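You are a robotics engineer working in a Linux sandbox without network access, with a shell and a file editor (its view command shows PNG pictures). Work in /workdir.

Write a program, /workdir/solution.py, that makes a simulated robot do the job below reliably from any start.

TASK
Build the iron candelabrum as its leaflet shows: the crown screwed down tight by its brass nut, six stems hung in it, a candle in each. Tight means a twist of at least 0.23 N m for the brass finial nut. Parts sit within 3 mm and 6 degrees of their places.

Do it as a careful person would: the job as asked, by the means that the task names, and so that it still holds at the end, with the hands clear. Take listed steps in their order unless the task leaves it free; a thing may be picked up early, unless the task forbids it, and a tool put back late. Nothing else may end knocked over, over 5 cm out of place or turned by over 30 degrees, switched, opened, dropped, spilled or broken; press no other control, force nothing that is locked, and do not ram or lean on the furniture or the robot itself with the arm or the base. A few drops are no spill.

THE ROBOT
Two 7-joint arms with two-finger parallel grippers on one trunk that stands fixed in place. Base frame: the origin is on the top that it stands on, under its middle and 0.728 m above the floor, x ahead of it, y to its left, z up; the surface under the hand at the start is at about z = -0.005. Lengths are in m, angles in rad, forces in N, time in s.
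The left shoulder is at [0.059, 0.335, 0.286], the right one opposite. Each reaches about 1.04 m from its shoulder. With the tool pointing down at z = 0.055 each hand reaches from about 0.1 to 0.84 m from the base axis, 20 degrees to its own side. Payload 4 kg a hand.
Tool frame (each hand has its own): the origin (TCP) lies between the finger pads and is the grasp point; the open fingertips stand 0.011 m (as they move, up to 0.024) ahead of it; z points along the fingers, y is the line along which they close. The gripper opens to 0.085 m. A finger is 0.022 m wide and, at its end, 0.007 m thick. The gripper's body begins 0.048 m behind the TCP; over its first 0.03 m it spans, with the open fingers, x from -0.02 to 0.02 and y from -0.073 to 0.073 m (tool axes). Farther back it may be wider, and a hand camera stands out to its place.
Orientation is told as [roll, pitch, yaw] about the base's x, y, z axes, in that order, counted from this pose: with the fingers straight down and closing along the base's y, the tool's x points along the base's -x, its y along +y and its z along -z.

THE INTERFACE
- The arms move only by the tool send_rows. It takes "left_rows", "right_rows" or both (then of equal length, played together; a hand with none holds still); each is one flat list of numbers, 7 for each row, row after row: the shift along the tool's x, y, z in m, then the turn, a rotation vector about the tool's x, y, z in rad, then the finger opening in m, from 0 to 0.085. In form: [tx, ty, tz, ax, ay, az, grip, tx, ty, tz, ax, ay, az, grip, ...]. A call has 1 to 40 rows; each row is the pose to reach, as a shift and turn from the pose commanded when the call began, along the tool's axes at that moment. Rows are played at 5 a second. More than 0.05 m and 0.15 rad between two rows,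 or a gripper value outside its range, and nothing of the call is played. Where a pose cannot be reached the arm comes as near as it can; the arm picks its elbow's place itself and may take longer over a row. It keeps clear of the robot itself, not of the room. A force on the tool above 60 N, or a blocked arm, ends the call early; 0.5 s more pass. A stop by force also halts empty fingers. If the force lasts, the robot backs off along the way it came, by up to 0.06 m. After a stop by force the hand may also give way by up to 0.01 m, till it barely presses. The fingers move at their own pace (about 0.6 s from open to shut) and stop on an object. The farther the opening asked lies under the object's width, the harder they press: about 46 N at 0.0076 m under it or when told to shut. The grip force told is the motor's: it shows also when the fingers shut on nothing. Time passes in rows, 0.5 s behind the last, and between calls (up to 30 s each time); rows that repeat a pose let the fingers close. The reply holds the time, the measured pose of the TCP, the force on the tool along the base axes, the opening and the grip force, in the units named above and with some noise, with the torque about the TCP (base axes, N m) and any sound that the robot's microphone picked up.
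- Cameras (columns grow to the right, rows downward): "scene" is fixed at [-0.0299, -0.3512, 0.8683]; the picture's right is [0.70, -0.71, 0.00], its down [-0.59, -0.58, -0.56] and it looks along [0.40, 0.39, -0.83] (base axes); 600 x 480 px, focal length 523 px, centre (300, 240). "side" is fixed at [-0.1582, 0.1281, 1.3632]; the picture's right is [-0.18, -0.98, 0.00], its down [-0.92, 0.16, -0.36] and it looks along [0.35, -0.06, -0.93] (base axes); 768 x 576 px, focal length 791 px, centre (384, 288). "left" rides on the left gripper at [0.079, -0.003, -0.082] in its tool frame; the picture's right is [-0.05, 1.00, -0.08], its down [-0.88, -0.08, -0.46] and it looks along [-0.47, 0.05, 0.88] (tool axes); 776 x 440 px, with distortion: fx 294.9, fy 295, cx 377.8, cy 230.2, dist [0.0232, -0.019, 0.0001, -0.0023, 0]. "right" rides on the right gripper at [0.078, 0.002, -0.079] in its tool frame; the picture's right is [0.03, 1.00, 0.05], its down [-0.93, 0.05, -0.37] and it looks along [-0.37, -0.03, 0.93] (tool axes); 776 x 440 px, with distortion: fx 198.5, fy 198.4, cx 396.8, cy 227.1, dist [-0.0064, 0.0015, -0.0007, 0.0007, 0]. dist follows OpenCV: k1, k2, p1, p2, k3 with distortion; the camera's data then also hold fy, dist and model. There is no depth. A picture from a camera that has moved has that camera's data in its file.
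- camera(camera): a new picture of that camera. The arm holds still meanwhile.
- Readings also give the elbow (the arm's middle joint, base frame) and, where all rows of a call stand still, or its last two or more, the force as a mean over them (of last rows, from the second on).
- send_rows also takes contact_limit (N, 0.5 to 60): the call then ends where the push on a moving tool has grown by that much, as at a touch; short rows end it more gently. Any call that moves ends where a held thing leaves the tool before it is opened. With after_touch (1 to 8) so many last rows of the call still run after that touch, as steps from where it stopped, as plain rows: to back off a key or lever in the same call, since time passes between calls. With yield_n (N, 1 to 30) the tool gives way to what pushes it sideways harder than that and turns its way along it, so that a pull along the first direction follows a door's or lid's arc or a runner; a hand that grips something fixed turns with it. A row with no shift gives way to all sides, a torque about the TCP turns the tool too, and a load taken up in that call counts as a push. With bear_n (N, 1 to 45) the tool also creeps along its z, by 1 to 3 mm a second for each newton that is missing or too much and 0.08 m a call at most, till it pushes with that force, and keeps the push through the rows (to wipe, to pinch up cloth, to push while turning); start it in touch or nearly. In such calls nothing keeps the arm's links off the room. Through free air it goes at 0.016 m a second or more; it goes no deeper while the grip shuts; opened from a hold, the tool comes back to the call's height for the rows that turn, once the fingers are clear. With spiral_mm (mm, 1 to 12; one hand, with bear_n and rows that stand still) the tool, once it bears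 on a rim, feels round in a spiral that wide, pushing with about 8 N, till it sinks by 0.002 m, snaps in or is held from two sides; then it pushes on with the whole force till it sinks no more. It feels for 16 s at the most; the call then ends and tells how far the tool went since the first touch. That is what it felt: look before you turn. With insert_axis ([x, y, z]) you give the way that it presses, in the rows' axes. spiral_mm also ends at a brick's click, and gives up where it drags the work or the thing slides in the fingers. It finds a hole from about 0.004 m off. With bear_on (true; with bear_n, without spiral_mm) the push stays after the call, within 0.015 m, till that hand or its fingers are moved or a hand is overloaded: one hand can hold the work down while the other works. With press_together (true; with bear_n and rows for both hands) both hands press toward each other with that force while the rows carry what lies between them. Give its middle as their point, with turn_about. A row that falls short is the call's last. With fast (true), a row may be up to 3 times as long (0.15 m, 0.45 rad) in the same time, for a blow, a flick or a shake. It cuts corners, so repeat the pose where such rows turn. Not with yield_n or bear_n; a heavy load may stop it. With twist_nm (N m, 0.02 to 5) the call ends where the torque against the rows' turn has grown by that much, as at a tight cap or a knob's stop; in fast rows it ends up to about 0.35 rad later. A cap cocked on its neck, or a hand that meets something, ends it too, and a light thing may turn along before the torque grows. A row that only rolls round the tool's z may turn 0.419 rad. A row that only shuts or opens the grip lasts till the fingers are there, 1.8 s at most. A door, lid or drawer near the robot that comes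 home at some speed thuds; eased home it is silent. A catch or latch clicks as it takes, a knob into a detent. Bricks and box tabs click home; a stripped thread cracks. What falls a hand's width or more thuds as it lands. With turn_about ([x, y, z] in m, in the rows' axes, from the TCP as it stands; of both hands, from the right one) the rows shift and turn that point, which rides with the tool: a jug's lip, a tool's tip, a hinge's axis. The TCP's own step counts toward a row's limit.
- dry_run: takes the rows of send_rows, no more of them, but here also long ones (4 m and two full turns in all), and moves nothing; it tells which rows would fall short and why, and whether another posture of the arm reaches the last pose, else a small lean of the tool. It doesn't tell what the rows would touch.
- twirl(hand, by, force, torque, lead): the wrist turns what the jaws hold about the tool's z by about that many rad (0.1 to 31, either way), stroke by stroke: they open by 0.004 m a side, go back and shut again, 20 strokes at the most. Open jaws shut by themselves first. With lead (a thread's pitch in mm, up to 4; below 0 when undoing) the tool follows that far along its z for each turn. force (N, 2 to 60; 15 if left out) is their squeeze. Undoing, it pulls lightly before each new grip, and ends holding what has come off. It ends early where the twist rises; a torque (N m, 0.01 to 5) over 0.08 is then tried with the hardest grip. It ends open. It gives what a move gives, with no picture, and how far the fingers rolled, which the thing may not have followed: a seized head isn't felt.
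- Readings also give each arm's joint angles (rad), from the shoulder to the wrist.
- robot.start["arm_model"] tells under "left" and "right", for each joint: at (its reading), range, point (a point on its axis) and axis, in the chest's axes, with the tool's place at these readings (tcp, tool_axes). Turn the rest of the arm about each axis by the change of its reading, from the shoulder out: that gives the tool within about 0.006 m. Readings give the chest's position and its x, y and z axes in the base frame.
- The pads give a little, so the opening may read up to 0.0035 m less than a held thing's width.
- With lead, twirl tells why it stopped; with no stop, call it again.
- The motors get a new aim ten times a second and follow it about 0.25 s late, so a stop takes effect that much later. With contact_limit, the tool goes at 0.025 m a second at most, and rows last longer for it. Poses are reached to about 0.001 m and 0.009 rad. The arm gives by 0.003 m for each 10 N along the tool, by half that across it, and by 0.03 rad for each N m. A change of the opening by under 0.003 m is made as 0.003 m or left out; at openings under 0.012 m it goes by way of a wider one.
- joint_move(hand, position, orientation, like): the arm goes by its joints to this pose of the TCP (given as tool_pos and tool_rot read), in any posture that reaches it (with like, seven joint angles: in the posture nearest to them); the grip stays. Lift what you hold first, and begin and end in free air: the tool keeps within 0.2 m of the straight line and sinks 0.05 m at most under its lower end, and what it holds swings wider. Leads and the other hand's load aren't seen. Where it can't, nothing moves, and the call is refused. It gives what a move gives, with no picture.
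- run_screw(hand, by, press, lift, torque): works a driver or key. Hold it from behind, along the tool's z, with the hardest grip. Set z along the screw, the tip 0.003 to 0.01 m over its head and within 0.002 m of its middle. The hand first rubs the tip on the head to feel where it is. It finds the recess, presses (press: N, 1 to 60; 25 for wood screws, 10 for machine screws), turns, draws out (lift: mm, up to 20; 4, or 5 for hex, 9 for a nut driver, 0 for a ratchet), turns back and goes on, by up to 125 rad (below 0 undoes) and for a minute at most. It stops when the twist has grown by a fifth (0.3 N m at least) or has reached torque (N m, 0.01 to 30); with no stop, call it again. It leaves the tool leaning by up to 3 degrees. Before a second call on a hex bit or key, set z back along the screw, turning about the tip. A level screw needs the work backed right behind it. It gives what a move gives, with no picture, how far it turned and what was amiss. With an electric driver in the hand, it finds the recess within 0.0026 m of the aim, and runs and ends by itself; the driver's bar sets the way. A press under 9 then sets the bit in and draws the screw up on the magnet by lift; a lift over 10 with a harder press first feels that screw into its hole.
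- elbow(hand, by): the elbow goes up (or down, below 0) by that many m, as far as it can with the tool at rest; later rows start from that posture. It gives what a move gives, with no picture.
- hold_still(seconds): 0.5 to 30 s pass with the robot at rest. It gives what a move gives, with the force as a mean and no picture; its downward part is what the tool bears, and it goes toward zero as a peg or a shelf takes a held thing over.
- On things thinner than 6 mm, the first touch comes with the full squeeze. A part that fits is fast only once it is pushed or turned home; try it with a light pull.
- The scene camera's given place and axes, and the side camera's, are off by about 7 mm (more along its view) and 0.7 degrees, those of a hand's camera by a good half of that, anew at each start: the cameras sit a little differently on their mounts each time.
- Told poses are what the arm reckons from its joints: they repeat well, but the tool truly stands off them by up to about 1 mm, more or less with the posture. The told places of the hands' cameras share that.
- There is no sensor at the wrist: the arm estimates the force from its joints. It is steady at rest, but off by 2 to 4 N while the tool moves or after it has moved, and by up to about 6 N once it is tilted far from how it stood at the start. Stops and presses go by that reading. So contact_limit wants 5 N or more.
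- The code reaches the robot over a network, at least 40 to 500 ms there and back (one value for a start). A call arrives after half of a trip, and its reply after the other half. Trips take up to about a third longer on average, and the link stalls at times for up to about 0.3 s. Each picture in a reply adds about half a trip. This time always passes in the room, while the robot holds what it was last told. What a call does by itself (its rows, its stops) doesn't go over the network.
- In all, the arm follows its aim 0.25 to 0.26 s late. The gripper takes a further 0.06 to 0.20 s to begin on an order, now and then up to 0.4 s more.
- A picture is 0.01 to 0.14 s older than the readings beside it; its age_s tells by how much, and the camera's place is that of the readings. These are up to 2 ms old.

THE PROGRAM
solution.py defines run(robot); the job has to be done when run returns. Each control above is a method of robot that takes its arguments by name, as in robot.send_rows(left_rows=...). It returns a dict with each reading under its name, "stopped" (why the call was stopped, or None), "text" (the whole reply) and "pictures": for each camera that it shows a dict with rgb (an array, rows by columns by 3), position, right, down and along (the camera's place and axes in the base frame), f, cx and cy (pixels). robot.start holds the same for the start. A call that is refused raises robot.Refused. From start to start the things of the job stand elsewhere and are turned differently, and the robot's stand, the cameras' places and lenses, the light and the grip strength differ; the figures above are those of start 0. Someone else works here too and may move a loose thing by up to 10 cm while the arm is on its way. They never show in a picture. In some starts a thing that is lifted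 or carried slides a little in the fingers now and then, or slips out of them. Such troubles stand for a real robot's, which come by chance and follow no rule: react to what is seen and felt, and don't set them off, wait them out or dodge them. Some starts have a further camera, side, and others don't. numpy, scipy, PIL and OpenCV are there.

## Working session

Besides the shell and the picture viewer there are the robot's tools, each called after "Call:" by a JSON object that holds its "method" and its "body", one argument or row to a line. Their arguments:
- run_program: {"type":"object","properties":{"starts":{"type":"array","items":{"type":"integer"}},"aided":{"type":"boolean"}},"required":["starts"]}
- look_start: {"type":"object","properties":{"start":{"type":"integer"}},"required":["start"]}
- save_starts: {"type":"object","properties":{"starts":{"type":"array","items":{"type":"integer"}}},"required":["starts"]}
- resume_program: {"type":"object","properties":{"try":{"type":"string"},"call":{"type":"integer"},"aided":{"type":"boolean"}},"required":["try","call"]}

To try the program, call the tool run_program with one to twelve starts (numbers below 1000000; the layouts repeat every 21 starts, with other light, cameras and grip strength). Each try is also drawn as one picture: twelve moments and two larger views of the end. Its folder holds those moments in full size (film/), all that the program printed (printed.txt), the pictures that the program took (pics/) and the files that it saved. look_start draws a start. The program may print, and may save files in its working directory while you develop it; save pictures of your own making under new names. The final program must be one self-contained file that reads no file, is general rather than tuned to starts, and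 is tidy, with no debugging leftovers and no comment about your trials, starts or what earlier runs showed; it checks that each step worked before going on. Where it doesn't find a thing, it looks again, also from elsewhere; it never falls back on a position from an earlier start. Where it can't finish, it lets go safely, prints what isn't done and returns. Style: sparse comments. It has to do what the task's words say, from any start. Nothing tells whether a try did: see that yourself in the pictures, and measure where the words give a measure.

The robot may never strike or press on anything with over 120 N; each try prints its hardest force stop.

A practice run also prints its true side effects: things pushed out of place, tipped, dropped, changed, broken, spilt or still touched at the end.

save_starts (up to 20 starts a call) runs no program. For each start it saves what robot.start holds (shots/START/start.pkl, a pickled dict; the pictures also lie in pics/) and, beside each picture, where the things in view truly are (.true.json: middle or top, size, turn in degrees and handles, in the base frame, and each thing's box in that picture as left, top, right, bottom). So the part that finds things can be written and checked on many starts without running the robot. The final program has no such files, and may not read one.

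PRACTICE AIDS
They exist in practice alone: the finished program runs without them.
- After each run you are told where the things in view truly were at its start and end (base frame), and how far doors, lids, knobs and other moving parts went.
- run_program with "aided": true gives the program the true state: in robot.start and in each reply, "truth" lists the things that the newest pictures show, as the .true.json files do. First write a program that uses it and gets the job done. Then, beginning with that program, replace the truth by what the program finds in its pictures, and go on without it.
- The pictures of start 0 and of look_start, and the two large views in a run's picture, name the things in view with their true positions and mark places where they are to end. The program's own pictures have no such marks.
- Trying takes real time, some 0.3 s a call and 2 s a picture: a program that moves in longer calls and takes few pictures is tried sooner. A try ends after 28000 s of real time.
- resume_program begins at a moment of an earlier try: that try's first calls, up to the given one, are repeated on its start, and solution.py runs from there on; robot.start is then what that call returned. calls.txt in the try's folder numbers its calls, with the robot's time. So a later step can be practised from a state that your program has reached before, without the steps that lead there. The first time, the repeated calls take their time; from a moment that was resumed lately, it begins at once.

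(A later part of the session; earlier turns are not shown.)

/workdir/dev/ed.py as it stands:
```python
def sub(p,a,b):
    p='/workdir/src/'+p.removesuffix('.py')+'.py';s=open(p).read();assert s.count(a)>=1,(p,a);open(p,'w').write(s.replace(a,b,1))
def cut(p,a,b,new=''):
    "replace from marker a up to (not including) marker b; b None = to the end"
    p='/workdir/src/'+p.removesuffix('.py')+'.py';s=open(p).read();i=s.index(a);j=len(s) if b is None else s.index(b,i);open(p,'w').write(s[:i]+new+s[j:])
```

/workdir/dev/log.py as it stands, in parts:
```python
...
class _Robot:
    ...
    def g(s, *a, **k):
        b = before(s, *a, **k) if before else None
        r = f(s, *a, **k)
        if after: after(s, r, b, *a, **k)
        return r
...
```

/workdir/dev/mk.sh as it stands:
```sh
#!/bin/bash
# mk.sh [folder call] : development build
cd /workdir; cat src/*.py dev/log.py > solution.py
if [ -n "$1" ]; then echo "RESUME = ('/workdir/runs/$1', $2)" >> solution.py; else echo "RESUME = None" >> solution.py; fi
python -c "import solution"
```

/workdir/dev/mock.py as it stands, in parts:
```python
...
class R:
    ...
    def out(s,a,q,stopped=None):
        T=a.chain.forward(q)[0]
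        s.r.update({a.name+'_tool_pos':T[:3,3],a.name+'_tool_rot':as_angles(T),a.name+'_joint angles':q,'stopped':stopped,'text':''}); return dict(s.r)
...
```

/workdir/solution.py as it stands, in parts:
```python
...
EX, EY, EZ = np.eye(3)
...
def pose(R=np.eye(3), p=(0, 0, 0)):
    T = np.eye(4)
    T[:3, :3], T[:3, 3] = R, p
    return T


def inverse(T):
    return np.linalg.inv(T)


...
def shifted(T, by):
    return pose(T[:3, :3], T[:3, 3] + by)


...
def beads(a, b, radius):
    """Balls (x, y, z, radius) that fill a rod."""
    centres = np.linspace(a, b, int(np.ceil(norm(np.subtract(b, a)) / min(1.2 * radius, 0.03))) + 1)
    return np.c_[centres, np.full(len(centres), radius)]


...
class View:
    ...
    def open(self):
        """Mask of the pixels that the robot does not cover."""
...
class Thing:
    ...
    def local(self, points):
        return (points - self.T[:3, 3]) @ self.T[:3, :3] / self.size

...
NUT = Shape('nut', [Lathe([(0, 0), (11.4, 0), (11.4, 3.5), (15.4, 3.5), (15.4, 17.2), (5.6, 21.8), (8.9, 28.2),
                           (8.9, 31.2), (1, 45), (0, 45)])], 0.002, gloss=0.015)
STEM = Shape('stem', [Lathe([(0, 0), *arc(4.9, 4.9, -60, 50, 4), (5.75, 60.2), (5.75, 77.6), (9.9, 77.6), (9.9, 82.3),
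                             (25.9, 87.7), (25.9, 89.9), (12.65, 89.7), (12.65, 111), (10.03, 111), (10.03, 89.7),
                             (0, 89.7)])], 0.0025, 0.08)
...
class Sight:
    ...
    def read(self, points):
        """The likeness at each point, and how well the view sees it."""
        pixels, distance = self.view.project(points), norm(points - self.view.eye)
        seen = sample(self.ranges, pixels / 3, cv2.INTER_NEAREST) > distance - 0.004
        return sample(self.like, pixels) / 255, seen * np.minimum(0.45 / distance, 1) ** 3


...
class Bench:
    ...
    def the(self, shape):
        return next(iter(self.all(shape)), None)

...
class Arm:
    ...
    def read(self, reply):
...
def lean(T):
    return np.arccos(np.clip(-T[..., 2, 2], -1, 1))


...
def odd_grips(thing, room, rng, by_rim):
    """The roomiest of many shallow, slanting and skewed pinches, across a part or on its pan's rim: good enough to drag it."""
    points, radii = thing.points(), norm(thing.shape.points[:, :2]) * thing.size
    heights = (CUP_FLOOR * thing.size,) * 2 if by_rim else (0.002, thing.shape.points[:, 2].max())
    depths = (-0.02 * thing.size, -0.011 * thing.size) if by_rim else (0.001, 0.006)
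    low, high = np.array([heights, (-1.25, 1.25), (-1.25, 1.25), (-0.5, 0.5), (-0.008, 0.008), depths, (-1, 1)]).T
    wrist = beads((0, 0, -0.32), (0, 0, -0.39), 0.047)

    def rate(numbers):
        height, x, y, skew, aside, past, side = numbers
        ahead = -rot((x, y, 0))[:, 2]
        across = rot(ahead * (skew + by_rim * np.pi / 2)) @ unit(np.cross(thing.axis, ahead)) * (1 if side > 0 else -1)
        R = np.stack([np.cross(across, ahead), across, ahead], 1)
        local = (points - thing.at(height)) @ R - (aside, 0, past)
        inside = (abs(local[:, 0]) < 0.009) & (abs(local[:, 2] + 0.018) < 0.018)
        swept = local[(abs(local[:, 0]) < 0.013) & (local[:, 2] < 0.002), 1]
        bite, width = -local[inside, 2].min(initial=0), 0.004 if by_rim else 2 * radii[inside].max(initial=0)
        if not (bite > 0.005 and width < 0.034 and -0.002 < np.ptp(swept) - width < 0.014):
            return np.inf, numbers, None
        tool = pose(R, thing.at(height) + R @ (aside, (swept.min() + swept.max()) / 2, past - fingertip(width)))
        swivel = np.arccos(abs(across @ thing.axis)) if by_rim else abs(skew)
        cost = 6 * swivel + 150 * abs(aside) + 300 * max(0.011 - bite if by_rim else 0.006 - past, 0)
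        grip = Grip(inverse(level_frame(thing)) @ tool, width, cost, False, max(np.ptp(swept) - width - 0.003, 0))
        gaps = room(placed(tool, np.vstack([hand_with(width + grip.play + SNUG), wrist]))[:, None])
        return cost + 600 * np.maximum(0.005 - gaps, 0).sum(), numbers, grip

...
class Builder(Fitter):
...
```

```bash
cd /workdir && grep -h "GRASP nut" runs/041_start1015/printed.txt | head -3; grep -n -A2 "^NUT = \|^CANDLE = " src/35_parts.py; cat dev/mock.py | cut -c1-200 | head -40; cat dev/pre_nut.py; grep STEP runs/051_start1036/printed.txt; sed -n '/^def ways_out/,/^def /p' src/72_grips.py
```

```text
 GRASP nut [73.7 24.5 8.1] t91.8 left cost 10.4 lean 46 w29/44 way [57.5 -17.1 3.0]
 GRASP nut [134.6 96.8 -5.5] t0.0 right cost 1.2 lean 0 w29/47 way [0.0 0.0 110.0]
 GRASP nut [307.0 25.6 130.1] t0.0 right cost 1.1 lean 0 w29/47 way [0.0 -0.0 9.6]
25:NUT = Shape('nut', [Lathe([(0, 0), (11.4, 0), (11.4, 3.5), (15.4, 3.5), (15.4, 17.2), (5.6, 21.8), (8.9, 28.2),
26-                           (8.9, 31.2), (1, 45), (0, 45)])], 0.002, gloss=0.015)
27-STEM = Shape('stem', [Lathe([(0, 0), *arc(4.9, 4.9, -60, 50, 4), (5.75, 60.2), (5.75, 77.6), (9.9, 77.6), (9.9, 82.3),
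--
30:CANDLE = Shape('candle', [Lathe([(0, 0), (8.15, 0), (9.65, 3), (9.65, 72), (8.3, 85.5), (1.5, 91.5), (0, 91.5)])], 0.002, gloss=0.06)
31-RACK = Shape('rack', [Bar((-106.2, -59.8, 79), (106.2, 59.8, 92)), Bar((-106.2, -59.8, 0), (-93.1, 59.8, 79.6)),
32-                      Bar((93.1, -59.8, 0), (106.2, 59.8, 79.6))], 0.008)
"""mock.py runfolder [call]: plays the planner against a perfect robot (no vision)."""
import sys,os,pickle,re,time
sys.path.insert(0,'/workdir'); os.chdir('/tmp')
import numpy as np, solution as S
from solution import *
folder='/workdir/runs/'+sys.argv[1]; start=int(re.search(r'start(\d+)',folder).group(1))
st=pickle.load(open(folder+'/states.pkl','rb'))[0]; call=int(sys.argv[2]) if len(sys.argv)>2 else min(st)
class R:
    class Refused(Exception): pass
    def __init__(s):
        s.start=pickle.load(open('/workdir/shots/0/start.pkl','rb')); s.t=0; s.r=dict(s.start)
    def out(s,a,q,stopped=None):
        T=a.chain.forward(q)[0]
        s.r.update({a.name+'_tool_pos':T[:3,3],a.name+'_tool_rot':as_angles(T),a.name+'_joint angles':q,'stopped':stopped,'text':''}); return dict(s.r)
    def joint_move(s,hand,position,orientation,like):
        a=B.arms[hand=='right']; s.t+=abs(a.q-like).max()/.33+1; return s.out(a,np.array(like))
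    def camera(s,camera):
        a=B.arms[camera=='right']; T=a.T@a.lens
        return dict(pictures={camera:dict(s.start['pictures'][camera],position=T[:3,3],right=T[:3,0],down=T[:3,1],along=T[:3,2])})
    def twirl(s,hand,**k):
        a=B.arms[hand=='right']; s.t+=240; s.r[hand+'_gripper_width']=.045; return s.out(a,a.chain.solve(shifted(a.T,-EZ*.009),a.q),'the twist at the wrist rose to the torque asked for')
    def send_rows(s,left_rows=None,right_rows=None,**k):
        a=B.arms[left_rows is None]; rows=np.reshape(left_rows or right_rows,(-1,7)); q=a.q; s.t+=len(rows)*.2+.8
        assert len(rows)<=40; d=np.diff(np.vstack([np.zeros(7),rows]),axis=0); assert norm(d[:,:3]).max()<=.05 and norm(d[:,3:6]).max()<=(.419 if abs(d[:,:5]).max()<1e-6 else .15),d
        if k.get('contact_limit') in (5,6): rows[:,:3]*=1-(.006 if k['contact_limit']==6 else .01)/norm(rows[-1,:3])
        for r in rows:
            q2=a.chain.solve(a.T@pose(rot(r[3:6]),r[:3]),q)
            if q2 is None or a.chain.margin(q2).min()<0: print('   !!! row unreachable'); break
            q=q2
        g=rows[-1,6]; w=a.width if a.load else B.visit.grip.width if B.visit else 0
        s.r[a.name+'_gripper_width']=max(g,w)
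        return s.out(a,q,'touch' if k.get('contact_limit') in (5,6) else None)
SMOKE=os.environ.get('SMOKE'); r=R(); B=Builder(S._Robot(r) if SMOKE else r); d=S._restore(B,folder,call)
for a,x in zip(B.arms,d['arms']): r.r[a.name+'_gripper_width']=a.empty_width+.002 if a.load else a.grip; a.read(r.out(a,x[6]))
if SMOKE:
    f0=S.fit
    def f(g,*a,**k): f0(g,*a,**k); return Thing(g.shape,g.T,g.size,.7)
    S.fit=f; c0=Fitter.check_load; n=[0]
    def c(s,a):
        n[0]+=1
np.set_printoptions(precision=3,suppress=True,linewidth=200)
b=B.bench; seed=int(os.environ['SEED']); g=np.random.default_rng(seed); t=b.the(NUT)
room=Obstacles([(b.solid([t]),0)]+clouds_of(b.trunk),[],-1).room; flat=spatial.cKDTree(b.solid([t])[:,:2]); f=b.the(FOOT).at(0)
while seed:
    ax=heading(g.uniform(0,2*np.pi))
    if seed%2: p=g.permutation([np.zeros(3)]+[a.chain.shoulder for a in B.arms])[0]+g.uniform(.08,.11)*heading(g.uniform(-2.3,2.3))
    else: p=f+g.uniform(.11,.2)*heading(g.uniform(0,6.3))
    t.T=along_axis(ax,p-ax*.022); t.T=shifted(t.T,EZ*(b.table-t.points()[:,2].min()))
    if room(t.balls())>.008 and flat.query(t.points()[:,:2])[0].min()>.02 and norm((p-f)[:2])<.42 and p[0]>-.005 and norm((p-b.the(CROWN).at(0))[:2])>.12: break
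print('CASE',sys.argv[1],seed,'nut',t.at(.022)[:2],'axis',t.axis[:2].round(1),'foot',f[:2])
Builder.check_all=lambda s:None
Builder.screw_down=lambda s:(print('NUT OK cpu%.0f'%time.process_time()),sys.exit())
STEP at call 63 t125 cpu24 [0, 0, 0, 0]
STEP at call 82 t175 cpu25 [0, 0, 0, 0]
STEP at call 115 t259 cpu39 [0, 0, 0, 0]
STEP at call 142 t326 cpu46 [0, 0, 0, 0]
STEP at call 167 t385 cpu52 [1, 0, 0, 0]
STEP at call 186 t416 cpu53 [1, 1, 0, 0]
def ways_out(thing, bench):
    """A site for each way along the table that would bring a part more into the open."""
    solid = bench.solid([thing])
    room, plan_view = Obstacles([(solid, 0)] + clouds_of(bench.trunk), [], -1).room, spatial.cKDTree(solid[:, :2])

    def to_trunk(points):
        return norm(points[:, None, :2] - bench.trunk[:, :2]).min()

    def crowded(shift):
        points = thing.balls()[:, :3] + shift
        free = np.minimum(plan_view.query(points[:, :2])[0], bench.wall[1] - 0.06 - points @ bench.wall[0] if bench.wall else 1)
        out_of_reach = 25 * max(bench.beyond(points).max(), 0) - 40 * to_trunk(points) if to_trunk(thing.balls()) < 0.15 else 0
        return 200 * np.maximum(0.05 - free, 0).mean() + out_of_reach

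    sites = [Site(thing, [(0, [slide])], scraping(thing, room, [slide]) + crowded(slide))
             for slide in slides(thing, (0.025, 0.05, 0.08, 0.12)) if crowded(slide) < crowded(0) - 0.5]
    return sorted(sites, key=lambda site: site.cost)[:14]


@dataclass(eq=False)
class Visit:
    """How an arm stands at a site; the empty hand comes or goes by one shift, the loaded hand by a list of them."""
    cost: float
    arm: Arm
    site: Site
    grip: Grip
    tool: np.ndarray
    opening: float
    empty: np.ndarray
    loaded: list
    first: np.ndarray
    last: np.ndarray


SNUG, TIGHTEST = 0.008, -0.003


def narrowness(gap):
```

```bash
cd /workdir && cat > dev/pre_tip.py <<'E'
b=B.bench; seed=int(os.environ['SEED']); g=np.random.default_rng(seed); t=b.the(NUT); B.rng=g
if seed: t.T=shifted(t.T,np.r_[g.normal(0,.002,2),0])
def _g(s,v):
    print('RESULT seed',seed,'w%.0f h%.0f cost %.1f lean %.0f'%(1e3*v.grip.width,1e3*(inverse(v.site.thing.T)@v.tool@pose(p=.015*EZ))[2,3],v.cost,np.degrees(lean(v.tool))),'drag' if len(v.loaded)==1 else 'take',v.site.thing.shape.name,'cpu%.0f'%time.process_time()); sys.exit()
Builder.grasp=_g
E
cat > dev/t_tip.sh <<'E'
#!/bin/bash
cd /workdir
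one(){ SEED=$1 PRE="exec(open('/workdir/dev/pre_tip.py').read())" OMP_NUM_THREADS=1 timeout 200 python dev/mock.py 051_start1036 82 2>&1 | tail -1 | cut -c1-120; }
export -f one; seq $1 $2 | xargs -P2 -L1 bash -c 'one $0'
E
chmod +x dev/t_tip.sh; dev/mk.sh; echo before; dev/t_tip.sh 0 7
python - <<'E'
exec(open('dev/ed.py').read())
sub('72_grips',"""        if not (bite > 0.005 and width < 0.034 and""","""        if not (bite > 0.005 and thinnest < width < 0.034 and""")
sub('72_grips',"""    wrist = beads((0, 0, -0.32), (0, 0, -0.39), 0.047)
""","""    wrist = beads((0, 0, -0.32), (0, 0, -0.39), 0.047)
    # A pinch on a pointed end would squeeze the part out.
    thinnest = 0 if thing.shape is STEM else 0.0175 * thing.size
""")
E
dev/mk.sh; echo after; dev/t_tip.sh 0 7; cp final_v4.py solution.py
```

```text
before
RESULT seed 0 w10 h45 cost -0.2 lean 33 drag nut cpu12
RESULT seed 1 w13 h42 cost -0.3 lean 36 drag nut cpu12
RESULT seed 3 w30 h16 cost 10.6 lean 45 take nut cpu6
RESULT seed 2 w10 h44 cost 0.1 lean 43 drag nut cpu13
RESULT seed 4 w13 h43 cost -0.1 lean 33 drag nut cpu11
RESULT seed 5 w10 h43 cost 0.1 lean 35 drag nut cpu11
RESULT seed 6 w6 h46 cost -0.4 lean 35 drag nut cpu12
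RESULT seed 7 w10 h44 cost -0.2 lean 35 drag nut cpu12
after
RESULT seed 1 w17 h40 cost -0.2 lean 33 drag nut cpu12
RESULT seed 0 w17 h38 cost 0.1 lean 42 drag nut cpu13
RESULT seed 3 w30 h16 cost 10.6 lean 45 take nut cpu6
RESULT seed 2 w17 h35 cost 0.3 lean 45 drag nut cpu15
RESULT seed 4 w17 h36 cost 0.2 lean 42 drag nut cpu11
RESULT seed 5 w17 h41 cost 2.3 lean 33 drag nut cpu11
RESULT seed 6 w17 h39 cost -0.4 lean 32 drag nut cpu11
RESULT seed 7 w17 h41 cost -0.3 lean 22 drag nut cpu12
```

```bash
cd /workdir && python - <<'E'
exec(open('dev/ed.py').read())
sub('72_grips',"""        if not (bite > 0.005 and thinnest < width < 0.034 and -0.002 < np.ptp(swept) - width < 0.014):
""","""        pinched = local[inside & (local[:, 2] < -0.002), 1]
        if not (bite > 0.005 and width < 0.034 and -0.002 < np.ptp(swept) - width < 0.014 and np.ptp(pinched) >= thinnest):
""")
sub('72_grips',"0.0175 * thing.size","0.017 * thing.size")
E
dev/mk.sh; dev/t_tip.sh 0 7; cat >> solution.py <<'E'
Builder.screw_down = lambda s: (_ for _ in ()).throw(SystemError('stop'))
E
```

```text
RESULT seed 1 w17 h33 cost -0.1 lean 34 drag nut cpu11
RESULT seed 0 w17 h39 cost -0.1 lean 33 drag nut cpu12
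RESULT seed 3 w30 h16 cost 10.6 lean 45 take nut cpu6
RESULT seed 2 w17 h36 cost 0.1 lean 33 drag nut cpu12
RESULT seed 4 w17 h38 cost 3.0 lean 31 drag nut cpu12
RESULT seed 5 w17 h38 cost 2.8 lean 28 drag nut cpu11
RESULT seed 6 w17 h41 cost 2.0 lean 32 drag nut cpu11
RESULT seed 7 w17 h34 cost -0.0 lean 35 drag nut cpu11
```

Call:
{"method": "run_program", "body": {
  "starts": [1036,1015,7],
  "aided": true
}}

```text
start 1036: the program ran to its end; ended at 357 s after 162 calls; force stops 0; side effects: none; picture: runs/052_start1036/film.png
truly, at the start (base frame, m): candelabrum foot middle [0.224, -0.031, 0.064], turned 72.0 degrees; iron crown ring middle [0.256, 0.276, 0.007], turned 177.0 degrees; iron candle stem middle [0.281, -0.192, 0.061], turned -96.0 degrees; thin dinner candle middle [0.162, -0.14, 0.043], turned -96.0 degrees; iron candle stem middle [0.275, -0.258, 0.061], turned -96.0 degrees; thin dinner candle middle [0.158, -0.186, 0.043], turned -96.0 degrees; iron candle stem middle [0.268, -0.325, 0.061], turned -96.0 degrees; thin dinner candle middle [0.153, -0.232, 0.043], turned -96.0 degrees; iron candle stem middle [0.348, -0.199, 0.061], turned -96.0 degrees; thin dinner candle middle [0.148, -0.278, 0.043], turned -96.0 degrees; iron candle stem middle [0.456, -0.256, 0.01], turned -108.0 degrees; thin dinner candle middle [0.144, -0.325, 0.043], turned -96.0 degrees; iron candle stem middle [0.334, -0.332, 0.061], turned -96.0 degrees; thin dinner candle middle [0.139, -0.371, 0.043], turned -96.0 degrees; brass finial nut middle [0.088, 0.01, 0.009], turned -57.0 degrees; carafe middle [0.438, -0.448, 0.114], turned 106.0 degrees
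truly, at the end (base frame, m): candelabrum foot middle [0.237, -0.012, 0.064], turned 72.0 degrees; iron crown ring middle [0.238, -0.012, 0.123], turned -160.0 degrees; iron candle stem middle [0.281, -0.192, 0.061], turned -96.0 degrees; thin dinner candle middle [0.162, -0.14, 0.043], turned -96.0 degrees; iron candle stem middle [0.275, -0.258, 0.061], turned -96.0 degrees; thin dinner candle middle [0.158, -0.186, 0.043], turned -96.0 degrees; iron candle stem middle [0.268, -0.325, 0.061], turned -96.0 degrees; thin dinner candle middle [0.153, -0.232, 0.043], turned -96.0 degrees; iron candle stem middle [0.348, -0.199, 0.061], turned -96.0 degrees; thin dinner candle middle [0.148, -0.278, 0.043], turned -96.0 degrees; iron candle stem middle [0.456, -0.256, 0.01], turned -108.0 degrees; thin dinner candle middle [0.144, -0.325, 0.043], turned -96.0 degrees; iron candle stem middle [0.334, -0.332, 0.061], turned -96.0 degrees; thin dinner candle middle [0.139, -0.371, 0.043], turned -96.0 degrees; brass finial nut middle [0.237, -0.012, 0.15], turned 152.0 degrees; candelabrum leaflet middle [0.485, 0.04, 0.125], turned -96.0 degrees

start 1015: the program ran to its end; ended at 465 s after 206 calls; force stops 0; side effects: none; picture: runs/052_start1015/film.png
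truly, at the start (base frame, m): candelabrum foot middle [0.224, -0.031, 0.064], turned 72.0 degrees; iron crown ring middle [0.256, 0.276, 0.007], turned 177.0 degrees; iron candle stem middle [0.281, -0.192, 0.061], turned -96.0 degrees; thin dinner candle middle [0.162, -0.14, 0.043], turned -96.0 degrees; iron candle stem middle [0.275, -0.258, 0.061], turned -96.0 degrees; thin dinner candle middle [0.158, -0.186, 0.043], turned -96.0 degrees; iron candle stem middle [0.268, -0.325, 0.061], turned -96.0 degrees; thin dinner candle middle [0.153, -0.232, 0.043], turned -96.0 degrees; iron candle stem middle [0.348, -0.198, 0.061], turned -96.0 degrees; thin dinner candle middle [0.148, -0.278, 0.043], turned -96.0 degrees; iron candle stem middle [0.464, -0.257, 0.01], turned -101.0 degrees; thin dinner candle middle [0.144, -0.324, 0.043], turned -96.0 degrees; iron candle stem middle [0.335, -0.332, 0.061], turned -96.0 degrees; thin dinner candle middle [0.139, -0.371, 0.043], turned -96.0 degrees; brass finial nut middle [0.088, 0.01, 0.009], turned -57.0 degrees; carafe middle [0.438, -0.448, 0.114], turned 106.0 degrees
truly, at the end (base frame, m): candelabrum foot middle [0.288, 0.022, 0.064], turned 76.0 degrees; iron crown ring middle [0.288, 0.022, 0.123], turned 180.0 degrees; iron candle stem middle [0.281, -0.192, 0.061], turned -96.0 degrees; thin dinner candle middle [0.162, -0.14, 0.043], turned -96.0 degrees; iron candle stem middle [0.275, -0.258, 0.061], turned -96.0 degrees; thin dinner candle middle [0.158, -0.186, 0.043], turned -96.0 degrees; iron candle stem middle [0.268, -0.325, 0.061], turned -96.0 degrees; thin dinner candle middle [0.153, -0.232, 0.043], turned -96.0 degrees; iron candle stem middle [0.348, -0.198, 0.061], turned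 -96.0 degrees; thin dinner candle middle [0.148, -0.278, 0.043], turned -96.0 degrees; iron candle stem middle [0.464, -0.257, 0.01], turned -101.0 degrees; thin dinner candle middle [0.144, -0.324, 0.043], turned -96.0 degrees; iron candle stem middle [0.335, -0.332, 0.061], turned -96.0 degrees; thin dinner candle middle [0.139, -0.371, 0.043], turned -96.0 degrees; brass finial nut middle [0.288, 0.022, 0.15], turned 46.0 degrees; candelabrum leaflet middle [0.485, 0.04, 0.125], turned -96.0 degrees

start 7: the program ran to its end; ended at 214 s after 109 calls; force stops 0; side effects: none; picture: runs/052_start7/film.png
truly, at the start (base frame, m): candelabrum foot middle [0.223, 0.016, 0.064], turned 53.0 degrees; iron crown ring middle [0.266, 0.275, 0.007], turned 177.0 degrees; iron candle stem middle [0.274, -0.198, 0.062], turned -96.0 degrees; thin dinner candle middle [0.158, -0.146, 0.043], turned -96.0 degrees; iron candle stem middle [0.267, -0.265, 0.062], turned -96.0 degrees; thin dinner candle middle [0.154, -0.193, 0.043], turned -96.0 degrees; iron candle stem middle [0.26, -0.333, 0.062], turned -96.0 degrees; thin dinner candle middle [0.149, -0.24, 0.043], turned -96.0 degrees; iron candle stem middle [0.341, -0.205, 0.062], turned -96.0 degrees; thin dinner candle middle [0.144, -0.286, 0.043], turned -96.0 degrees; iron candle stem middle [0.439, -0.287, 0.011], turned -148.0 degrees; thin dinner candle middle [0.139, -0.333, 0.043], turned -96.0 degrees; iron candle stem middle [0.328, -0.339, 0.062], turned -96.0 degrees; thin dinner candle middle [0.135, -0.379, 0.043], turned -96.0 degrees; brass finial nut middle [0.075, 0.163, 0.009], turned -67.0 degrees; opened syrah bottle middle [0.405, -0.449, 0.146], turned 14.0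 degrees
truly, at the end (base frame, m): candelabrum foot middle [0.223, 0.016, 0.064], turned 53.0 degrees; iron crown ring middle [0.222, 0.015, 0.124], turned -160.0 degrees; iron candle stem middle [0.274, -0.198, 0.062], turned -96.0 degrees; thin dinner candle middle [0.158, -0.146, 0.043], turned -96.0 degrees; iron candle stem middle [0.267, -0.265, 0.062], turned -96.0 degrees; thin dinner candle middle [0.154, -0.193, 0.043], turned -96.0 degrees; iron candle stem middle [0.26, -0.333, 0.062], turned -96.0 degrees; thin dinner candle middle [0.149, -0.24, 0.043], turned -96.0 degrees; iron candle stem middle [0.341, -0.205, 0.062], turned -96.0 degrees; thin dinner candle middle [0.144, -0.286, 0.043], turned -96.0 degrees; iron candle stem middle [0.439, -0.287, 0.011], turned -148.0 degrees; thin dinner candle middle [0.139, -0.333, 0.043], turned -96.0 degrees; iron candle stem middle [0.328, -0.339, 0.062], turned -96.0 degrees; thin dinner candle middle [0.135, -0.379, 0.043], turned -96.0 degrees; brass finial nut middle [0.223, 0.016, 0.151], turned -61.0 degrees; candelabrum leaflet middle [0.518, 0.045, 0.126], turned -96.0 degrees
```

```bash
cd /workdir && cp final_v4.py solution.py; for s in 1036 1015 7; do d=$(ls -d runs/*_start$s | tail -1); echo $d missed $(grep -c missed $d/printed.txt); grep -v "^ *#[0-9]* joint\|ROUTE\|   see" $d/printed.txt | grep -m1 -A6 "GRASP nut" | cut -c1-120; grep "GRASP nut" $d/printed.txt | tail -n +2 | cut -c1-90; done
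```

```text
runs/052_start1036 missed 0
 GRASP nut [73.7 26.1 8.7] t90.9 right cost 0.2 lean 33 w17/28 way [36.6 114.3 3.0]
    #83 send_ r t193 [14.3 -595.8 455.4] F [ 1. -2. -1.] w28.0
 SLOW jump by 0.8
    #93 send_ r t219 [123.8 13.9 55.1] F [-0. -2.  1.] w28.0 contact_limit=8
    #95 send_ r t221 [107.5 5.6 26.2] F [-0. -1.  1.] w28.0 contact_limit=8
    #96 send_ r t223 [107.6 5.5 26.4] F [-0. -2.  2.] w17.1
    #97 send_ r t229 [144.2 119.7 29.7] F [-1. -1. -1.] w17.1 contact_limit=12
 GRASP nut [108.7 139.0 8.5] t90.1 right cost 1.4 lean 0 w30/48 way [0.0 0.0 110.0]
 GRASP nut [227.2 248.5 8.5] t90.1 right cost 2.2 lean 45 w30/48 way [0.0 0.0 110.0]
runs/052_start1015 missed 0
 GRASP nut [73.8 24.9 7.3] t91.3 left cost 2.0 lean 23 w17/30 way [58.9 54.2 3.0]
    #119 send_ l t291 [229.4 39.1 264.7] F [ 0. -0. -2.] w29.9
    #124 send_ l t303 [112.4 -15.2 55.4] F [-1. -2. -1.] w29.9 contact_limit=8
    #126 send_ l t306 [103.6 -6.4 24.0] F [-0. -2.  0.] w29.9 contact_limit=8
    #127 send_ l t307 [103.7 -6.5 23.9] F [-1. -2. -0.] w16.7
    #128 send_ l t311 [162.7 48.5 27.0] F [ 0. -1. -1.] w16.7 contact_limit=12
    #129 send_ l t313 [162.7 48.1 23.9] F [ 0. -3. -2.] w16.7
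 GRASP nut [134.0 81.8 7.2] t90.9 right cost 1.7 lean 19 w30/43 way [0.0 0.0 110.0]
 GRASP nut [176.3 210.2 9.7] t90.0 left cost 4.2 lean 45 w30/41 way [0.0 0.0 110.0]
runs/052_start7 missed 0
 GRASP nut [65.0 182.8 7.8] t91.8 right cost 3.7 lean 16 w30/40 way [0.0 0.0 110.0]
    #84 send_ r t176 [245.7 -52.2 213.7] F [-0. -1.  0.] w40.0
    #89 send_ r t185 [78.3 154.4 55.8] F [ 1. -0. -1.] w40.0 contact_limit=8
    #91 send_ r t188 [74.5 164.8 23.9] F [ 0. -0.  0.] w40.0 contact_limit=8
    #92 send_ r t189 [74.3 164.7 23.9] F [1. 0. 0.] w30.1
    #93 send_ r t194 [73.9 164.0 133.4] F [ 1.  0. -2.] w30.1 contact_limit=15
 INSERT nut [221.4 14.6 129.5] t0.0 right cost 9.8 lean 75 w30/38 way [0.0 -0.0 9.6]
```

```bash
cd /workdir && cat src/*.py > solution.py && cp solution.py final_v5.py && python -c "import solution" && awk 'length>140' solution.py | wc -l; grep -c "truth\|pickle\|SystemError\|RESUME\|imwrite" solution.py; diff final_v4.py solution.py
```

```text
0
0
1645a1646,1647
>     # A pinch on a pointed end would squeeze the part out.
>     thinnest = 0 if thing.shape is STEM else 0.017 * thing.size
1656c1658,1659
<         if not (bite > 0.005 and width < 0.034 and -0.002 < np.ptp(swept) - width < 0.014):
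---
>         pinched = local[inside & (local[:, 2] < -0.002), 1]
>         if not (bite > 0.005 and width < 0.034 and -0.002 < np.ptp(swept) - width < 0.014 and np.ptp(pinched) >= thinnest):
```

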